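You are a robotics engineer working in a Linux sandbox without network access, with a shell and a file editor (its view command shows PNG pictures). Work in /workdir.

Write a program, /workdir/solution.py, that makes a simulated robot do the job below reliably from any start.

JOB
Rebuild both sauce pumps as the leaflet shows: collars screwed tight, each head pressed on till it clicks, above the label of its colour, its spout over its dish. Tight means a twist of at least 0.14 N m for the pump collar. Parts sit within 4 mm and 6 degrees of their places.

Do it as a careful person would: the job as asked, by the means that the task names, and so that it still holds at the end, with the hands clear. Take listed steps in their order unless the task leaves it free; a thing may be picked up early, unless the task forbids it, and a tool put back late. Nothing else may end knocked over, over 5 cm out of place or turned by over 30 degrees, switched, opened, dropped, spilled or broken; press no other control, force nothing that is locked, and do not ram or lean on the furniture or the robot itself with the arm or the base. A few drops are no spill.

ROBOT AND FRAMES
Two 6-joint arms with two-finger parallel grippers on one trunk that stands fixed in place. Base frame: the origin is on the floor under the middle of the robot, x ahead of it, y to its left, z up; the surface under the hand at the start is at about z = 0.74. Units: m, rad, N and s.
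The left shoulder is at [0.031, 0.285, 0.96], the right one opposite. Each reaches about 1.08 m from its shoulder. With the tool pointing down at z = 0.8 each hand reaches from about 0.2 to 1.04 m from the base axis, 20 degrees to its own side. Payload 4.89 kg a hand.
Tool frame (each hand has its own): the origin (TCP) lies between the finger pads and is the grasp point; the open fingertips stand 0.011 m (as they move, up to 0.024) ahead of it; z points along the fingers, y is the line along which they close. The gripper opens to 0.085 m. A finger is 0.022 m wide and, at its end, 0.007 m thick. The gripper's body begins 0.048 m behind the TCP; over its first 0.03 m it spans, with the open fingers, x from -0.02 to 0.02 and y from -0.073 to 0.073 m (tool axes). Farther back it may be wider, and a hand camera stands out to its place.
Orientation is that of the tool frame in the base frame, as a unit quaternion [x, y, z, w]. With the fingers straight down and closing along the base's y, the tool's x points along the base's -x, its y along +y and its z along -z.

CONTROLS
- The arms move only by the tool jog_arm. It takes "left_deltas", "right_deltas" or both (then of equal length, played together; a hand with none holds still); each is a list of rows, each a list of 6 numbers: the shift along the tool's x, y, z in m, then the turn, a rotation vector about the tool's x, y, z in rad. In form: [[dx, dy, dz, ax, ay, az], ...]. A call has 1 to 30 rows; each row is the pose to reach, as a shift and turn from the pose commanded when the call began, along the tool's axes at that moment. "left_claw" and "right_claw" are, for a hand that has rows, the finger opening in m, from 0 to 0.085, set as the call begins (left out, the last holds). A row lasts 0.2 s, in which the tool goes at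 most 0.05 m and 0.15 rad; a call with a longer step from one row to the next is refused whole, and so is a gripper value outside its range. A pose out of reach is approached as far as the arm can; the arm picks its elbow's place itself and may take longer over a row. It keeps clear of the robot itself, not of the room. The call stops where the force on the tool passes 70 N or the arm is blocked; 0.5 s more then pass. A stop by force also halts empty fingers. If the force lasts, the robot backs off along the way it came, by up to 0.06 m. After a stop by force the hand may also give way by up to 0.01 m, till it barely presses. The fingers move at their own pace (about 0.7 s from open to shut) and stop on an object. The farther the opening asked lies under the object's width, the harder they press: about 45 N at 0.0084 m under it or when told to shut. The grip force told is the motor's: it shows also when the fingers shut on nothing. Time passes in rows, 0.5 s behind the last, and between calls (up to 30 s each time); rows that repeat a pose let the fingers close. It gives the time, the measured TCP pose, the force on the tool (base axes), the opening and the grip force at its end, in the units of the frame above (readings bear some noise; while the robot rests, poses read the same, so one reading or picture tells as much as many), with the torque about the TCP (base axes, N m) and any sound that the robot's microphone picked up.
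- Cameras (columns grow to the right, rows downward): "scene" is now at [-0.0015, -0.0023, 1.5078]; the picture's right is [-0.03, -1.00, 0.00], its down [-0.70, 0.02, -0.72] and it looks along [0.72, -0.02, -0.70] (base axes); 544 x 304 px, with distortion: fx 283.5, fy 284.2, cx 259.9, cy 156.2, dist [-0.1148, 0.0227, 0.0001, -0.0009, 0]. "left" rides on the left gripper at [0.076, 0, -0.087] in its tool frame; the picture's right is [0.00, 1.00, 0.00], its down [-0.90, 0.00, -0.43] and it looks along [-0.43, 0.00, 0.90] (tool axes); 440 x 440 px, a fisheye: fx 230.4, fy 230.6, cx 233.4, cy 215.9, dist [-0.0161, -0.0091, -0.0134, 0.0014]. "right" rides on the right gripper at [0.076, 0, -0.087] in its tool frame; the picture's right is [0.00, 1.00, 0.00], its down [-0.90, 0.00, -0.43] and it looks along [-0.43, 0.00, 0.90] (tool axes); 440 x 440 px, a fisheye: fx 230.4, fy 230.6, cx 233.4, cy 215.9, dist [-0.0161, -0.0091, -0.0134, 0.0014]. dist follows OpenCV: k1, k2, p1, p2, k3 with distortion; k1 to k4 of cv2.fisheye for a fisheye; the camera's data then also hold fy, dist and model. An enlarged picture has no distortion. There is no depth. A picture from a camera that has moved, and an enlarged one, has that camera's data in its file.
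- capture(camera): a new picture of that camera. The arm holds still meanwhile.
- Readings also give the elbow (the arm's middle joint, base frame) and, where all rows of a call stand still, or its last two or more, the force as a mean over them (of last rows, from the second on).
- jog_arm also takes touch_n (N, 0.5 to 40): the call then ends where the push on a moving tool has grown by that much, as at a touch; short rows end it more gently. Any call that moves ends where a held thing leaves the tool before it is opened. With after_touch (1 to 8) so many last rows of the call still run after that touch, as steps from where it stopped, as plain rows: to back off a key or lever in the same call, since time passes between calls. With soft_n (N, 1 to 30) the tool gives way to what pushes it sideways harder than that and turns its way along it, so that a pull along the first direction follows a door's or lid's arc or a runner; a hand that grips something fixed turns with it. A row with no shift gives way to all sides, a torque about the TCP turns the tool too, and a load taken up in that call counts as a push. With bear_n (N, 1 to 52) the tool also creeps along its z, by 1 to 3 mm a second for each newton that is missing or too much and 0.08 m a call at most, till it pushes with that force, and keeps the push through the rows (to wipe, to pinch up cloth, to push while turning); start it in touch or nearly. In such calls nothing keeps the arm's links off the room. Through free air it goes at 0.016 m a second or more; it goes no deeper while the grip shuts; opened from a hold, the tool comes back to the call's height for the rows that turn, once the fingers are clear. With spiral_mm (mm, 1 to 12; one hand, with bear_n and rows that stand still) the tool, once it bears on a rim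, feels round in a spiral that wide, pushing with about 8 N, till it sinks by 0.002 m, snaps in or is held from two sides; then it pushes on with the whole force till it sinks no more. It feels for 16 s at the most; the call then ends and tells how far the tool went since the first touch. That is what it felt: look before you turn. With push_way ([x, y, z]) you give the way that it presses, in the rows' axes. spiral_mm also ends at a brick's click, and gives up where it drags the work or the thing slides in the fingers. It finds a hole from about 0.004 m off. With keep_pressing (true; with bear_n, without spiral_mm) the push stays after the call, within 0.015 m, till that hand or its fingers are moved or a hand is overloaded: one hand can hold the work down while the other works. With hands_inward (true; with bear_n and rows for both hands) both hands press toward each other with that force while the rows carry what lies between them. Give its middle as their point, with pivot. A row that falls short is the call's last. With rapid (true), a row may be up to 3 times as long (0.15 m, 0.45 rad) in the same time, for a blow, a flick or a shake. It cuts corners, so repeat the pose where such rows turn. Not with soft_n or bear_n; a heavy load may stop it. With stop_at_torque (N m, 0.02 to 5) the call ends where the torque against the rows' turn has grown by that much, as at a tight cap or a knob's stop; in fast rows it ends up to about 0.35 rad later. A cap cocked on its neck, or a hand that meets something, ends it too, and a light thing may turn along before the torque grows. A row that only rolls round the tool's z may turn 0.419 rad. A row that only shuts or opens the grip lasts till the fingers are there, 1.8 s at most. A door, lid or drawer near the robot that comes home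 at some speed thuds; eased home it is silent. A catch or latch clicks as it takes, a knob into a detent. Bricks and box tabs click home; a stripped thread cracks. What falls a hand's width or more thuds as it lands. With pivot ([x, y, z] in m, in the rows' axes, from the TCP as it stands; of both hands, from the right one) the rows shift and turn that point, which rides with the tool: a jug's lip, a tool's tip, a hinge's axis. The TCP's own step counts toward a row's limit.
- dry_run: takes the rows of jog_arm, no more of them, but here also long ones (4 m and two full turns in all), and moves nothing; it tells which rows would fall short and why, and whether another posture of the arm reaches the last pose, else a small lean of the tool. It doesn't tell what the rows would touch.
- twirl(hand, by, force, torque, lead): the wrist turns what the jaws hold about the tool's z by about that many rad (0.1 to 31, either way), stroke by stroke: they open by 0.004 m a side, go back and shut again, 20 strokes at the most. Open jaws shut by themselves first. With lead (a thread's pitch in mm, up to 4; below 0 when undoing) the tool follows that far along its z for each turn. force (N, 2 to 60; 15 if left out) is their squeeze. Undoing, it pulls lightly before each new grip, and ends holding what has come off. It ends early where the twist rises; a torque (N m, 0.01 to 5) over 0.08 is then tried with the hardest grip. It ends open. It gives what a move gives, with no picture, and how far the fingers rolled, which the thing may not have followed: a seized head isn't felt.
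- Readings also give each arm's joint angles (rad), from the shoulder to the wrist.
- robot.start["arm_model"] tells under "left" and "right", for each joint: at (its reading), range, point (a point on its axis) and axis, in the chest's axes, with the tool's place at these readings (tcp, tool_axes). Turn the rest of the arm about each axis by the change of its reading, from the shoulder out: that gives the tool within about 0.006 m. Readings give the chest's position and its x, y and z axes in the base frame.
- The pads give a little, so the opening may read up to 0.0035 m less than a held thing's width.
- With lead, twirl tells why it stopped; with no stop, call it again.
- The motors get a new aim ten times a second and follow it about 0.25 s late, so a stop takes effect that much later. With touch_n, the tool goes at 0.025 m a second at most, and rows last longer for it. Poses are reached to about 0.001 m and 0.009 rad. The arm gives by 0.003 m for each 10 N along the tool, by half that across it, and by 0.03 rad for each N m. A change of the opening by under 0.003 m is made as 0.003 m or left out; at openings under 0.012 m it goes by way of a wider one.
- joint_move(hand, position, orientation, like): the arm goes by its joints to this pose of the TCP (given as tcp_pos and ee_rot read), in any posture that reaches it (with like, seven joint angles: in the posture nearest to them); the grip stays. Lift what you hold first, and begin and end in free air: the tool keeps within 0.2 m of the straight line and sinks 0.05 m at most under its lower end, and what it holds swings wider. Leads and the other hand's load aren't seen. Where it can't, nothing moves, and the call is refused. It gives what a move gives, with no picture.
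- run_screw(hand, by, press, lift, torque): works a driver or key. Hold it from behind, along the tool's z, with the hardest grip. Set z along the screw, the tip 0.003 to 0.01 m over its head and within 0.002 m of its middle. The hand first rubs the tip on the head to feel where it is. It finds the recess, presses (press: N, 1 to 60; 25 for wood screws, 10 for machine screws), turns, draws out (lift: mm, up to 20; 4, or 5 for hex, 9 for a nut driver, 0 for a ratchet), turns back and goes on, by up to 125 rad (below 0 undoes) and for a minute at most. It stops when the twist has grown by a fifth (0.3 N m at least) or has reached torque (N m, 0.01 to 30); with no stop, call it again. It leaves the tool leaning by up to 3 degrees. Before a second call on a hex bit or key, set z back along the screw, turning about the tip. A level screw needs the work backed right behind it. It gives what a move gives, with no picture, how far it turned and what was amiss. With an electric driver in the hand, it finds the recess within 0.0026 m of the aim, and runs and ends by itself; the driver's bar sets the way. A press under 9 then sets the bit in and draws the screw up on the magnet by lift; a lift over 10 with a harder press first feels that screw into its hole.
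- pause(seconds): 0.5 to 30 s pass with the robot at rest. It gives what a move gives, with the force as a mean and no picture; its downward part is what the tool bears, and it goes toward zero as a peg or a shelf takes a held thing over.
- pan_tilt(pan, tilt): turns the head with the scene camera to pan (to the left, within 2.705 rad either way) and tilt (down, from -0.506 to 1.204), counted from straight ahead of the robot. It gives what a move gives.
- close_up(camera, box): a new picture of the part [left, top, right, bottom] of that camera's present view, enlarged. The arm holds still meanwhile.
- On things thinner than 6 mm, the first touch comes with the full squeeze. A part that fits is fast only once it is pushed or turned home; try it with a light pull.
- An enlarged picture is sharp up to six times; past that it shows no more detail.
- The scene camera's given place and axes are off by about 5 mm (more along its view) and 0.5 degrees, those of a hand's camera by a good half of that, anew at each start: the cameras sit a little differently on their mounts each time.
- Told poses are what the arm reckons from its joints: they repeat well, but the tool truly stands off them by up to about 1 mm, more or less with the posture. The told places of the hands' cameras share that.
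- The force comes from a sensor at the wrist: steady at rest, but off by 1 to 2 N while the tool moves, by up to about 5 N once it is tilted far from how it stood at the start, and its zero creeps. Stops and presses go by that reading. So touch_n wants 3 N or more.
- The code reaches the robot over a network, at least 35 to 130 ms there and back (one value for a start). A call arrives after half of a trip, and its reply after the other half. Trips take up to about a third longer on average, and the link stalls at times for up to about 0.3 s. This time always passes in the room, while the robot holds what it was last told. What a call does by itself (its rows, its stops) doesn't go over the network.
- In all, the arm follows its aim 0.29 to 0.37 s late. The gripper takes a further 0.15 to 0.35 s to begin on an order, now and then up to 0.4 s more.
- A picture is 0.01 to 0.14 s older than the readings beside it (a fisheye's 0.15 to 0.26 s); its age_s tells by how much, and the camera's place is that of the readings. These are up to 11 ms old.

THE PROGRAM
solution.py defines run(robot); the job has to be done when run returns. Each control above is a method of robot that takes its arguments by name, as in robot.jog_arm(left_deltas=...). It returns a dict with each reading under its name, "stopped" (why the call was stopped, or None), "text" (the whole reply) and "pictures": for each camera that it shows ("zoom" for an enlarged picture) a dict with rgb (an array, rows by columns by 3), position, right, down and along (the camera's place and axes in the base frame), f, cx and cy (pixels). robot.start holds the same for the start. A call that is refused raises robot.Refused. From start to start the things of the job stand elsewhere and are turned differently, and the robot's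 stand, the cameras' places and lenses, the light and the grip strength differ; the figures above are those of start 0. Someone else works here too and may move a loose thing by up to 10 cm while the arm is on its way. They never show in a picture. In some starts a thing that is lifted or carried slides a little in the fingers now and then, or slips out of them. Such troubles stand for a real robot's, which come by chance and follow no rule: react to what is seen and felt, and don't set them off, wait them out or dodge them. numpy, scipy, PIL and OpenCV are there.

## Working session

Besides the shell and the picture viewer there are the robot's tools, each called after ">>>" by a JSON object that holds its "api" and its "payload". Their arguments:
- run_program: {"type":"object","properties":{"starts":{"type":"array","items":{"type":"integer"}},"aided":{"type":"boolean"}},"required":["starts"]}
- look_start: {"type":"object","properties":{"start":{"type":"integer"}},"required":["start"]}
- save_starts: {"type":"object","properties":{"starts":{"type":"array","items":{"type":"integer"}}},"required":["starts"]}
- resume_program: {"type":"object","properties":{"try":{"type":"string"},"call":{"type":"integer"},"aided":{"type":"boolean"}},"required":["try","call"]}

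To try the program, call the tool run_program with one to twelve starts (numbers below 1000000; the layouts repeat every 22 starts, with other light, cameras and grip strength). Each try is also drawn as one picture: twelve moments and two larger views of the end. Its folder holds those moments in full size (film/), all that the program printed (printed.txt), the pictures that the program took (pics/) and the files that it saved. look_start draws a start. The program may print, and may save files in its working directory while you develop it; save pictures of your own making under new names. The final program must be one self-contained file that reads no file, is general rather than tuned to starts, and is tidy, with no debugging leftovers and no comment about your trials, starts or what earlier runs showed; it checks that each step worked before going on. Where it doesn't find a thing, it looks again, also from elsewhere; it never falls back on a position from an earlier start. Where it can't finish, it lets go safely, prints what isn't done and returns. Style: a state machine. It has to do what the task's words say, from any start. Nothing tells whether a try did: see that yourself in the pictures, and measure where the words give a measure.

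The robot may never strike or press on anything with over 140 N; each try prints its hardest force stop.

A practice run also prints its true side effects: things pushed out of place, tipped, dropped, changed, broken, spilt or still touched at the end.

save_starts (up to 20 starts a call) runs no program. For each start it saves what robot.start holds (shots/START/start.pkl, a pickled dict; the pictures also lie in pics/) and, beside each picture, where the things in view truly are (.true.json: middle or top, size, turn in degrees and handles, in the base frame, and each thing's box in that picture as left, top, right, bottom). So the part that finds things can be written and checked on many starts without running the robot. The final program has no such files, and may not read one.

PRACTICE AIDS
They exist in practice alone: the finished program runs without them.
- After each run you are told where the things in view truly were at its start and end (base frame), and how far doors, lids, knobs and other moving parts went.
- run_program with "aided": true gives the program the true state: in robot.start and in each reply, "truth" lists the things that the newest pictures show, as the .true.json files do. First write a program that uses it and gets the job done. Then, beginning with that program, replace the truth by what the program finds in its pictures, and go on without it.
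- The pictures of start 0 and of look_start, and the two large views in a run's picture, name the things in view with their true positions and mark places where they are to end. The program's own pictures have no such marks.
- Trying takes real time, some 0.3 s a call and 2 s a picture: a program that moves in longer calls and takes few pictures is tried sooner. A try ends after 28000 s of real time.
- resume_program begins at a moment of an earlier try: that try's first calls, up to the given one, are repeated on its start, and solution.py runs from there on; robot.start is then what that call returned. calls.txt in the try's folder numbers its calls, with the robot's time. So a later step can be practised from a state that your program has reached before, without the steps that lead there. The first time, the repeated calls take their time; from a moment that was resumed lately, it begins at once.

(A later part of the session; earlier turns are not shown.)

```bash
cd /workdir && ls && wc -l src/*.py dev/*.py && cat build.sh
```

```text
bak
build.sh
dev
lay.py
pics
runs
shots
solution.py
src
start0
   107 src/a_geom.py
   129 src/b_solids.py
    80 src/c_shapes.py
   108 src/c_zgripper.py
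   143 src/d_vision.py
    70 src/e_kinds.py
   220 src/f_search.py
   460 src/g_plan.py
   114 src/h_rig.py
   510 src/i_job.py
    45 dev/base.py
    26 dev/calib.py
    21 dev/det.py
     8 dev/detsum.py
    29 dev/dims.py
    17 dev/dirm.py
    28 dev/ex1.py
    61 dev/ex2.py
    48 dev/ex3.py
    66 dev/ex4.py
    42 dev/ex5.py
    46 dev/ex6.py
     8 dev/fs.py
    43 dev/lib.py
     7 dev/mem.py
    37 dev/mock.py
    39 dev/mocklie.py
    13 dev/mont.py
    29 dev/ortho.py
    40 dev/reach.py
    49 dev/rig0.py
    18 dev/sf.py
    10 dev/showdet.py
    13 dev/spr.py
    20 dev/spr2.py
    26 dev/spr3.py
     4 dev/sub.py
     9 dev/sv.py
    15 dev/t1.py
     9 dev/t2.py
    24 dev/t3.py
    19 dev/t4.py
    95 dev/tail.py
    14 dev/v.py
     7 dev/whylie.py
  2926 total
#!/bin/bash
# build.sh [dev]  -> solution.py
cd /workdir
python3 - "$@" <<'P'
import glob,sys
parts=[open(f).read().strip('\n') for f in sorted(glob.glob('src/*.py'))]
s='\n\n\n'.join(parts)+'\n'
if 'dev' in sys.argv: s+=open('dev/tail.py').read().replace('@OPT@','dict(%s)'%','.join(sys.argv[2:]))
open('solution.py','w').write(s); compile(s,'solution.py','exec'); print(len(s.split('\n')),'lines')
P
```

```bash
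cd /workdir && cat src/i_job.py
```

```text
# ---------------------------------------------------------------------------------------------
# The job
# ---------------------------------------------------------------------------------------------

State = enum.Enum("State", "CALIBRATE SURVEY CHOOSE READ_LABELS APPROACH GRIP SLIDE CARRY AIM INSERT RELEASE "
                           "INSPECT TIGHTEN TURN PRESS RECOVER FINISH DONE")

GOOD_MATCH = 0.225
HOVER = 0.012
COLLAR_TORQUE = 0.22
THREAD_PITCH_MM = 3.0
PRESS_FORCES = (25.0, 40.0, 52.0, 60.0)
ARM_GIVE = 0.3 * MM
MOST_TROUBLES = 12
MOST_DETOURS = 10
MOUTHS = {"stand": (0.0, 0.13), "lid": (10.8 * MM, 0.085), "barrel": (122 * MM, 0.04), "piston": (89.3 * MM, 0.05)}
LABEL = oblong((-36, 36), (-11, 11), 0, 8)[:, :3]


class Job:
    """The state machine. Each state is a method that does one step and names the next state."""

    def __init__(self, robot):
        self.robot = robot
        self.hands = {name: Hand(robot, name) for name in HANDS}
        self.world = World()
        self.planner = Planner(self.world, {name: hand.arm for name, hand in self.hands.items()})
        self.plan, self.taken, self.fastening, self.sights = None, None, None, []
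        self.calibrated, self.labels_read = False, False
        self.rounds, self.troubles, self.detours, self.tries = 0, 0, 0, Counter()

    def run(self):
        state = State.CALIBRATE
        while state is not State.DONE:
            try:
                state = getattr(self, state.name.lower())()
            except (Trouble, self.robot.Refused) as trouble:
                self.complain(trouble)
                state = State.DONE if state is State.FINISH or self.troubles > 2 * MOST_TROUBLES else State.RECOVER
        missing = [str(seat) for seat in self.world.seats if not seat.done]
        print("Not done: " + ", ".join(missing) if missing else "Both pumps are rebuilt.")

    # Helpers

    def complain(self, trouble):
        print(f"Setback: {trouble}.")
        self.troubles += 1

    @property
    def hand(self):
        return self.hands[self.plan.hand]

    def again(self, state, limit, reason):
        """Repeat a state, unless that has been done too often for the present plan."""
        self.tries[state] += 1
        if self.tries[state] > limit:
            raise Trouble(reason)
        return state

    def cloud(self):
        return self.world.cloud(*[self.plan.thing] if self.taken else [])

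    def route(self, hand, goal):
        corners = self.planner.route(hand.name, hand.tool, goal, hand.body(), self.cloud())
        if corners is None:
            raise Trouble(f"the {hand.name} hand has no free way")
        hand.move(*corners)

    def park(self, hand):
        if not hand.is_at(park_pose(hand)):
            self.route(hand, park_pose(hand))

    def travel(self, hand, goal):
        for other in self.hands.values():
            if other is not hand:
                self.park(other)
        self.route(hand, goal)

    def sweep(self, stop):
        """Bring both hands to one of the survey's stops and tell the points that they look at."""
        stops = {hand: survey_stops(hand, self.rounds)[stop] for hand in self.hands.values()}
        stopped = jog({hand: hand.path([tool], 0.07, 0.25) for hand, (_, tool) in stops.items()}, rapid=True)["stopped"]
        if stopped:
            raise Trouble(f"the arms were stopped: {stopped}")
        return [(hand, target) for hand, (target, _) in stops.items()]

    def look_from(self, eye, target, points, hands):
        """A picture from a given place, by the first of the hands that gets there."""
        for hand in hands:
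            tool = self.planner.viewpoint(hand, eye, target)
            if tool is not None:
                self.travel(hand, tool)
                return hand.look(points)
        return None

    def find_again(self, thing, rise=0.0):
        """Fit a thing from where the hand is, and from other places if it does not show well."""
        hand, skin, play, rise = self.hand, thing.skin(), 4 * MM, max(rise / 2, 1.5 * MM)
        near = skin[length(skin - hand.tool[:3, 3]) < 0.16]
        views = [hand.look(near if len(near) else skin)]
        fit = locate(thing, views, self.world.things, play, rise)
        towards = unit((hand.arm.base - thing.centre()) * (1, 1, 0))
        for bearing in (0.8, -0.8):
            if fit.match < GOOD_MATCH:
                eye = thing.centre() + place(turn_z(bearing), towards) * 0.08 + UP * (0.2 + thing.kind.radius)
                view = self.look_from(eye, thing.centre(), skin, [hand])
                fit = locate(thing, [view], self.world.things, 1.5 * play, 2 * rise) if view else fit
        if fit.match < GOOD_MATCH:
            self.world.doubted.append(copy.copy(thing))
            raise Trouble(f"the {thing.kind.name} is not where it was")
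        return fit.pose

    def take_grasp(self, grasp):
        self.plan = self.plan._replace(grasp=grasp)
        self.hand.load = self.plan.thing.shape.solids.moved(inverse(grasp.tool))

    def held_pose(self):
        return self.hand.tool @ inverse(self.plan.grasp.tool)

    def grips(self):
        return -5 * MM < self.hand.width - self.plan.grasp.width < 4 * MM

    def check_grip(self):
        if not self.grips():
            raise Trouble(f"the {self.plan.thing.kind.name} is not in the fingers")

    def let_go(self):
        reply = self.hand.set_opening(self.plan.grasp.opening)
        self.hand.load, self.taken = NOTHING, None
        return reply

    def hover(self):
        """The tool pose that holds the part just above its goal."""
        plan = self.plan
        return at_height(plan.goal, (plan.seat.entry if plan.seat else plan.goal[2, 3] + 0.01) + HOVER) @ plan.grasp.tool

    def guide(self):
        """The thing that shows the way into the seat, the pose of its mouth, and how much of it to look at."""
        seat = self.plan.seat
        thing = seat.guide.part if seat.guide else self.world.stand
        height, span = MOUTHS[thing.kind.name]
        return thing, thing.pose @ (lift(height) if seat.guide else seat.offset), span

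    def sight_pose(self):
        """A pose near the hover from which the camera sees much of the guide, past the part in the hand."""
        hand, (thing, mouth, span) = self.hand, self.guide()
        points = place(thing.pose, thing.shape.edges[:, :3])
        points = points[length(points - mouth[:3, 3]) < span] + MM * UP
        fixed = solids_of(self.world.others(self.plan.thing), mouth[:3, 3], span).grown(-MM)
        hover, cloud, options = self.hover(), self.cloud(), []
        for x, y, z in itertools.product((-0.06, -0.03, 0, 0.03, 0.06), (-0.06, -0.03, 0, 0.03, 0.06), (0.01, 0.04)):
            tool = pose((x, y, z)) @ hover
            camera = tool @ hand.mount
            shown = ~(fixed + (hand.fingers() + hand.load).moved(tool).grown(2 * MM)).hide(camera[:3, 3], points)
            shown &= unit(local(camera, points))[:, 2] > 0.75
            used = sum(length(view.eye - camera[:3, 3]) < 0.035 for view in self.sights)
            options.append((2 * length((x, y, z)) + used - shown.mean(), tool, points[shown]))
        for _, tool, shown in sorted(options, key=lambda option: option[0]):
            if len(shown) and self.planner.is_clear(hand.name, [tool], hand.body(), cloud, 8 * MM):
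                return tool, shown
        raise Trouble(f"there is no view of the {thing.kind.name}")

    def measure_grasp(self, view):
        """Fit the part in the fingers: as it was taken, or else slid along the pads and swung between them."""
        hand, grasp, kind = self.hand, copy.copy(self.plan.grasp), self.plan.thing.kind
        pivot = hand.tool @ lift(fingertips(grasp.width) - 8 * MM)
        spin = 0.008 if kind.period == ROUND or kind.name == "lid" else 0.04
        best, needed = None, GOOD_MATCH
        for play, swing in ((0.7 * MM, 0.004), (2.5 * MM, 0.05), (6 * MM, 0.2)):
            fit = Fit(kind.shape, hand.tool @ inverse(self.taken.tool), [view], (play, 0.3 * MM, play, 0.006, swing, spin),
                      pivot, reach=max(3 * MM, 2.5 * play))
            if fit.match >= needed:
                best, needed = fit, fit.match + 0.08
        if best:
            grasp.tool = inverse(best.pose) @ hand.tool
            self.take_grasp(grasp)

    def measure_guide(self):
        """Fit the guide to the sights taken and set the goal over its mouth; False if it does not show."""
        thing, mouth, span = self.guide()
        around = solids_of(self.world.others(thing, self.plan.thing), mouth[:3, 3], span)
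        sway = 0.03 if thing.kind.name == "piston" else 0.003
        spin = 0.0 if thing.kind.period == ROUND else 0.03
        guess = turned_about(mouth[:3, 3], between(thing.pose[:3, 2], UP)) @ thing.pose
        guess = at_height(guess, self.plan.seat.guide.height if self.plan.seat.guide else TABLE)
        fit = Fit(thing.shape, guess, self.sights, (2.5 * MM, 2.5 * MM, 0.7 * MM, sway, sway, spin), mouth, around)
        if fit.match < GOOD_MATCH:
            return False
        if thing is self.world.stand:
            self.world.move_stand(fit.pose)
        thing.pose = fit.pose
        plan, mouth = self.plan, self.guide()[1]
        keyed = thing if plan.thing.kind.name == "barrel" else self.world.stand
        twist = wrap(heading(keyed.pose) - heading(plan.goal), plan.thing.kind.period) if plan.thing.kind.period else 0.0
        self.plan = plan._replace(goal=pose((*mouth[:2, 3], plan.seat.height)) @ turn_z(heading(plan.goal) + twist))
        return True

    # States

    def calibrate(self):
        """Find each camera's true place on its hand from the edges of the open fingers."""
        views = {hand: [] for hand in self.hands.values()}
        for stop in (1, 0):
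            for hand, _ in self.sweep(stop):
                if hand.width < WIDE_OPEN - MM:
                    hand.set_opening(WIDE_OPEN)
                for side in (1, -1):
                    views[hand].append(View(hand.picture(place(hand.tool, PAD_EDGES[:, :3] * (1, side, 1)), 0.015), hand.mount))
        self.rounds += 1
        for hand in views:
            rough = Fit(OPEN_PADS, np.eye(4), views[hand], (3 * MM, 3 * MM, 4 * MM, 0.005, 0.005, 0.005), hand.mount, reach=10 * MM)
            fine = Fit(OPEN_PADS, rough.pose, views[hand], (3 * MM, 3 * MM, 4 * MM, 0.015, 0.015, 0.015), reach=1.5 * MM)
            if fine.match < GOOD_MATCH:
                raise Trouble(f"the {hand.name} camera does not show its fingers well")
            hand.mount = inverse(fine.pose) @ hand.mount
        self.calibrated, self.rounds = True, 0
        return State.SURVEY

    def survey(self):
        """Look over the whole table and find all that is not yet in its seat."""
        world = self.world
        for hand in self.hands.values() if world.things else ():
            self.park(hand)
        views = [hand.look(target[None], 0.185) for stop in range(8) for hand, target in self.sweep(stop)]
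        self.rounds += 1
        search = Search(views, (0.5, -0.78), (1.3, 0.78))
        world.top = search.table_top()
        known = []
        if world.seated():
            fit = locate(world.stand, views, world.things, 3 * MM)
            found = [fit] if fit.match >= GOOD_MATCH else search.find(KINDS["stand"], [], 1, world.top, world.trust)
            if not found:
                raise Trouble("the stand is not to be seen")
            world.move_stand(found[0].pose)
            known = [world.stand, *world.seated()]
        for kind in KINDS.values():
            number = kind.number - sum(thing.kind is kind for thing in known)
            known += search.find(kind, known, number, world.top, world.trust) if number else []
        if not any(thing.kind.name == "stand" for thing in known):
            raise Trouble("the stand is not to be seen")
        world.things = known
        return State.CHOOSE

    def choose(self):
        """Decide on the next move, in the order of the leaflet."""
        world, planner = self.world, self.planner
        waiting = [seat for seat in world.seats if not seat.done]
        if not waiting or self.troubles > MOST_TROUBLES:
            return State.FINISH
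        waiting = [seat for seat in waiting if seat.step == waiting[0].step]
        loose = [seat for seat in waiting if seat.part]
        if not planner.works_at(world.stand.pose) and not world.seated():
            self.plan = planner.stand_move()
        elif not self.labels_read:
            return State.READ_LABELS
        else:
            self.plan = planner.fastening(loose[0]) if loose else planner.next_move(waiting)
        if self.plan is None:
            world.doubted += [copy.copy(part) for part in world.loose() if part.kind is waiting[0].kind]
            raise Trouble(f"there is no way to fit the {waiting[0]}")
        self.detours = 0 if self.plan.seat else self.detours + 1
        if self.detours > MOST_DETOURS:
            self.setback(f"the {waiting[0]} comes no nearer to its place")
        self.fastening = self.plan.thing if loose else None
        self.tries.clear()
        return State.APPROACH

    def read_labels(self):
        """Look at the stand's front and give the red head to the pump with the red label."""
        stand = self.world.stand
        labels = {side: place(stand.pose @ pose(np.array([56 * side, -31, 75]) * MM) @ turn_x(QUARTER), LABEL) for side in (1, -1)}
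        hands = sorted(self.hands.values(), key=lambda hand: length(hand.arm.base - stand.centre()))
        for eye in place(stand.pose, [(x, y, 0.34) for y in (-0.16, -0.12, -0.09) for x in (0, 0.06, -0.06)]):
            view = self.look_from(eye, stand.centre(), stand.skin(), hands)
            if view:
                fit = locate(stand, [view], self.world.things, 4 * MM)
                if fit.match < GOOD_MATCH:
                    raise Trouble("the stand is not where it was")
                self.world.move_stand(fit.pose)
                redness = {side: np.median(view.sample(view.image, points[None])[0] @ (1, -1, 0)) for side, points in labels.items()}
                if abs(redness[1] - redness[-1]) > 0.3:
                    for seat in (seat for seat in self.world.seats if seat.step == HEAD_STEP):
                        seat.kind = KINDS["red head" if redness[seat.side] > redness[-seat.side] else "cream head"]
                    self.labels_read = True
                    return State.CHOOSE
        raise Trouble("the labels cannot be read")

    def approach(self):
        """Stop short of the thing and measure its place from there."""
        plan, hand = self.plan, self.hand
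        if hand.width > plan.grasp.opening + 3 * MM:
            hand.set_opening(plan.grasp.opening)
        self.travel(hand, backed(plan.thing.pose @ plan.grasp.tool))
        if hand.width < plan.grasp.opening - 2 * MM:
            hand.set_opening(plan.grasp.opening)
        found = self.find_again(plan.thing)
        if plan.thing is self.world.stand:
            self.world.move_stand(found)
        plan.thing.pose = found
        if self.planner.picker(plan.thing).cost(plan.hand, plan.grasp) == math.inf:
            return State.CHOOSE
        if length(backed(found @ plan.grasp.tool)[:3, 3] - hand.tool[:3, 3]) > 8 * MM:
            self.route(hand, backed(found @ plan.grasp.tool))
        return State.GRIP

    def spout_error(self):
        return wrap(heading(self.world.stand.pose) - heading(self.plan.thing.pose))

    def grip(self):
        """Feel down to the thing and close the fingers on it."""
        plan, hand = self.plan, self.hand
        tool = plan.thing.pose @ plan.grasp.tool
        if hand.feel(backed(tool), tool) and length(hand.tool[:3, 3] - tool[:3, 3]) > 2 * MM:
            hand.move(backed(hand.tool, 0.03))
            return self.again(State.APPROACH, 1, f"the fingers meet something near the {plan.thing.kind.name}")
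        if plan.seat and plan.seat.part and plan.thing.kind.name == "collar":
            return State.TIGHTEN
        hand.set_opening(0.0)
        self.check_grip()
        if plan.thing is self.world.stand:
            return State.SLIDE
        if plan.seat and plan.seat.part:
            return State.TURN
        self.taken = plan.grasp
        self.take_grasp(plan.grasp)
        hand.move(lift(0.035) @ hand.tool)
        return State.CARRY

    def slide(self):
        """Pull the stand along the table."""
        hand, stand = self.hand, self.world.stand
        start, shift = hand.tool, (self.plan.goal[:3, 3] - stand.pose[:3, 3]) * (1, 1, 0)
        jog({hand: hand.path([pose(shift) @ start], 0.008)})
        self.world.move_stand(hand.tool @ inverse(start) @ stand.pose)
        self.let_go()
        hand.move(backed(hand.tool))
        return State.SURVEY

    def carry(self):
        """Bring the part near its goal and look at the seat."""
        self.check_grip()
        self.sights = []
        if self.plan.seat:
            self.sight()
        return State.AIM

    def sight(self):
        hand = self.hand
        for _ in range(3):
            tool, points = self.sight_pose()
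            self.travel(hand, tool)
            self.check_grip()
            self.sights.append(hand.look(points))
            self.sights[-1].blockers += hand.load.moved(hand.tool)
            if self.measure_guide():
                return
        raise Trouble(f"the place for the {self.plan.seat} is not to be seen")

    def aim(self):
        """Hold the part over its goal and measure how it sits in the fingers."""
        hand = self.hand
        self.travel(hand, self.hover())
        self.check_grip()
        points = place(self.held_pose(), self.plan.thing.shape.skin)
        view = hand.look(np.vstack([points, self.guide()[1][:3, 3]]) if self.plan.seat else points)
        self.measure_grasp(view)
        if self.plan.seat:
            view.blockers += hand.load.moved(hand.tool)
            self.sights = self.sights[:1] + [view]
            self.measure_guide()
        return State.INSERT if hand.is_at(self.hover()) else self.again(State.AIM, 4, "the part does not stay put in the fingers")

    def insert(self):
        """Lower the part until it rests, giving way to what pushes it aside."""
        plan, hand = self.plan, self.hand
        seat, rest = plan.seat, plan.goal[2, 3]
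        height = let_go_height(seat, plan.goal, plan.goal @ plan.grasp.tool, plan.grasp.width) if seat else rest
        depth = height - 4 * MM if height == rest else height
        corners = [self.hover(), at_height(plan.goal, depth) @ plan.grasp.tool]
        before = hand.force
        for _ in range(4):
            hand.feel(*corners)
            self.check_grip()
            if self.held_pose()[2, 3] < height + (2.2 * MM if seat else 6 * MM):
                return State.PRESS if seat and seat.step == HEAD_STEP else State.RELEASE
            push = (hand.force - before) * (1, 1, 0)
            if length(push) < 1.0:
                break
            aside = pose(unit(push) * 0.7 * MM)
            corners = [aside @ lift(MM) @ hand.tool, aside @ lift(depth - self.held_pose()[2, 3]) @ hand.tool]
        hand.move(at_height(hand.tool, self.hover()[2, 3]))
        return self.again(State.CARRY, 2, f"the {plan.thing.kind.name} does not go down")

    def press(self):
        """Push the head down its rod, harder by stages, until it clicks."""
        hand, seat = self.hand, self.plan.seat
        rest, down = hand.force[2], -hand.tool[2, :3] * (0.67, 0.67, 1.0)

        def push(force):
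            goal = hand.tool @ pose(down * ARM_GIVE * (force + rest - hand.force[2]))
            return jog({hand: hand.path([goal], 2 * MM)})["text"]

        for force in PRESS_FORCES:
            if "snap" in push(force) or self.held_pose()[2, 3] < seat.home + MM:
                push(PRESS_FORCES[0])
                break
        push(1.0)
        return State.RELEASE

    def turn(self):
        """Turn a head that is on its rod until the spout is over the dish."""
        self.hand.move(turned_about(self.plan.thing.pose[:3, 3], turn_z(self.spout_error())) @ self.hand.tool)
        return State.PRESS

    def tighten(self):
        """Screw the collar down until it takes the twist; back it off if it binds too early."""
        hand, seat = self.hand, self.plan.seat
        if seat.fastened:
            hand.read(self.robot.twirl(hand=hand.name, by=-3.0, force=30.0, lead=-THREAD_PITCH_MM))
        seat.fastened = False
        for _ in range(3):
            if not seat.fastened:
                reply = self.robot.twirl(hand=hand.name, by=18.0, force=15.0, torque=COLLAR_TORQUE, lead=THREAD_PITCH_MM)
                hand.read(reply)
                seat.fastened = "torque asked" in (reply["stopped"] or "")
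        seat.part.pose = at_height(seat.part.pose, seat.home)
        hand.move(backed(hand.tool))
        return State.INSPECT

    def release(self):
        plan, hand = self.plan, self.hand
        held = self.held_pose()
        plan.thing.pose = at_height(held, plan.goal[2, 3]) if plan.thing.kind.name in IN_BORE else held
        if plan.seat:
            plan.seat.part = plan.thing
        self.let_go()
        hand.move(backed(hand.tool))
        return State.INSPECT

    def inspect(self):
        """See that the part has stayed where it was put, and whether it is home."""
        part, seat = self.plan.thing, self.plan.seat
        if seat is None:
            part.pose = self.find_again(part)
            return State.CHOOSE
        seat.part = None
        if part.kind.name in IN_BORE:
            if self.shows_in_bore(seat):
                seat.part, seat.done = part, True
                return State.CHOOSE
            raise Trouble(f"the {seat} is not in the barrel")
        part.pose = self.find_again(part, seat.height - seat.home)
        offset = local(self.world.stand.pose @ seat.offset, part.pose[:3, 3])
        if length(offset[:2]) > 4 * MM or offset[2] > 3.5 * MM or lean(part.pose) > 0.09:
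            return self.setback(f"the {seat} sits askew")
        seat.part, seat.done = part, part.pose[2, 3] < seat.home + 3.5 * MM
        if seat.step == COLLAR_STEP:
            seat.done &= seat.fastened
        if seat.step == HEAD_STEP:
            seat.done &= abs(self.spout_error()) < 0.065
        return State.CHOOSE if seat.done or self.plan.thing is not self.fastening else self.setback(f"the {seat} is not home")

    def setback(self, reason):
        """Note a step that has to be done again, with another grasp."""
        self.complain(reason)
        self.planner.failures[self.plan.hand, self.plan.grasp] += 1
        return State.CHOOSE

    def shows_in_bore(self, seat):
        """Look down the barrel. Its floor is black; the ball lights up the middle and the spring then hides the rest."""
        mouth = seat.guide.part.pose @ lift(MOUTHS["barrel"][0])
        hands = sorted(self.hands.values(), key=lambda hand: hand is not self.hand)
        view = self.look_from(mouth[:3, 3] + 0.13 * UP, mouth[:3, 3], mouth[None, :3, 3], hands)
        if view is None:
            raise Trouble("there is no view down the barrel")
        floor = pose((*mouth[:2, 3], TABLE + 45 * MM))
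        middle, ring = (np.median(view.sample(view.image, place(floor, circle(radius, 0, 32)[None, :, :3]))) for radius in (4, 11))
        return (middle - ring > 0.35) == (seat.kind.name == "ball")

    def recover(self):
        """Empty the hand safely, then look at everything anew or give up."""
        if self.plan:
            plan, hand = self.plan, self.hand
            self.planner.failures[plan.hand, self.taken or plan.grasp] += 1
            hand.read(self.robot.pause(seconds=1.0))
            if self.taken and self.grips():
                self.tries[State.RECOVER] += 1
                if self.tries[State.RECOVER] <= 2:
                    self.tries = Counter({State.RECOVER: self.tries[State.RECOVER]})
                    held = Picker([plan.grasp], lambda name, _: 0.0 if name == plan.hand else math.inf)
                    elsewhere = self.planner.to_table(plan.thing, held) if self.tries[State.RECOVER] > 1 else None
                    self.plan = elsewhere or plan._replace(goal=plan.thing.pose, seat=None)
                    return State.CARRY
                hand.feel(lift(TABLE - hand.body().moved(hand.tool).bottom()) @ hand.tool, force=4.0)
            self.let_go()
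            self.plan = None
            if hand.body().moved(hand.tool).gap(self.cloud(), 0.02) < 0.02:
                hand.move(backed(hand.tool))
        if self.troubles > MOST_TROUBLES:
            return State.FINISH
        return State.SURVEY if self.calibrated else State.CALIBRATE

    def finish(self):
        for hand in self.hands.values():
            self.park(hand)
        return State.DONE


def run(robot):
    Job(robot).run()
```

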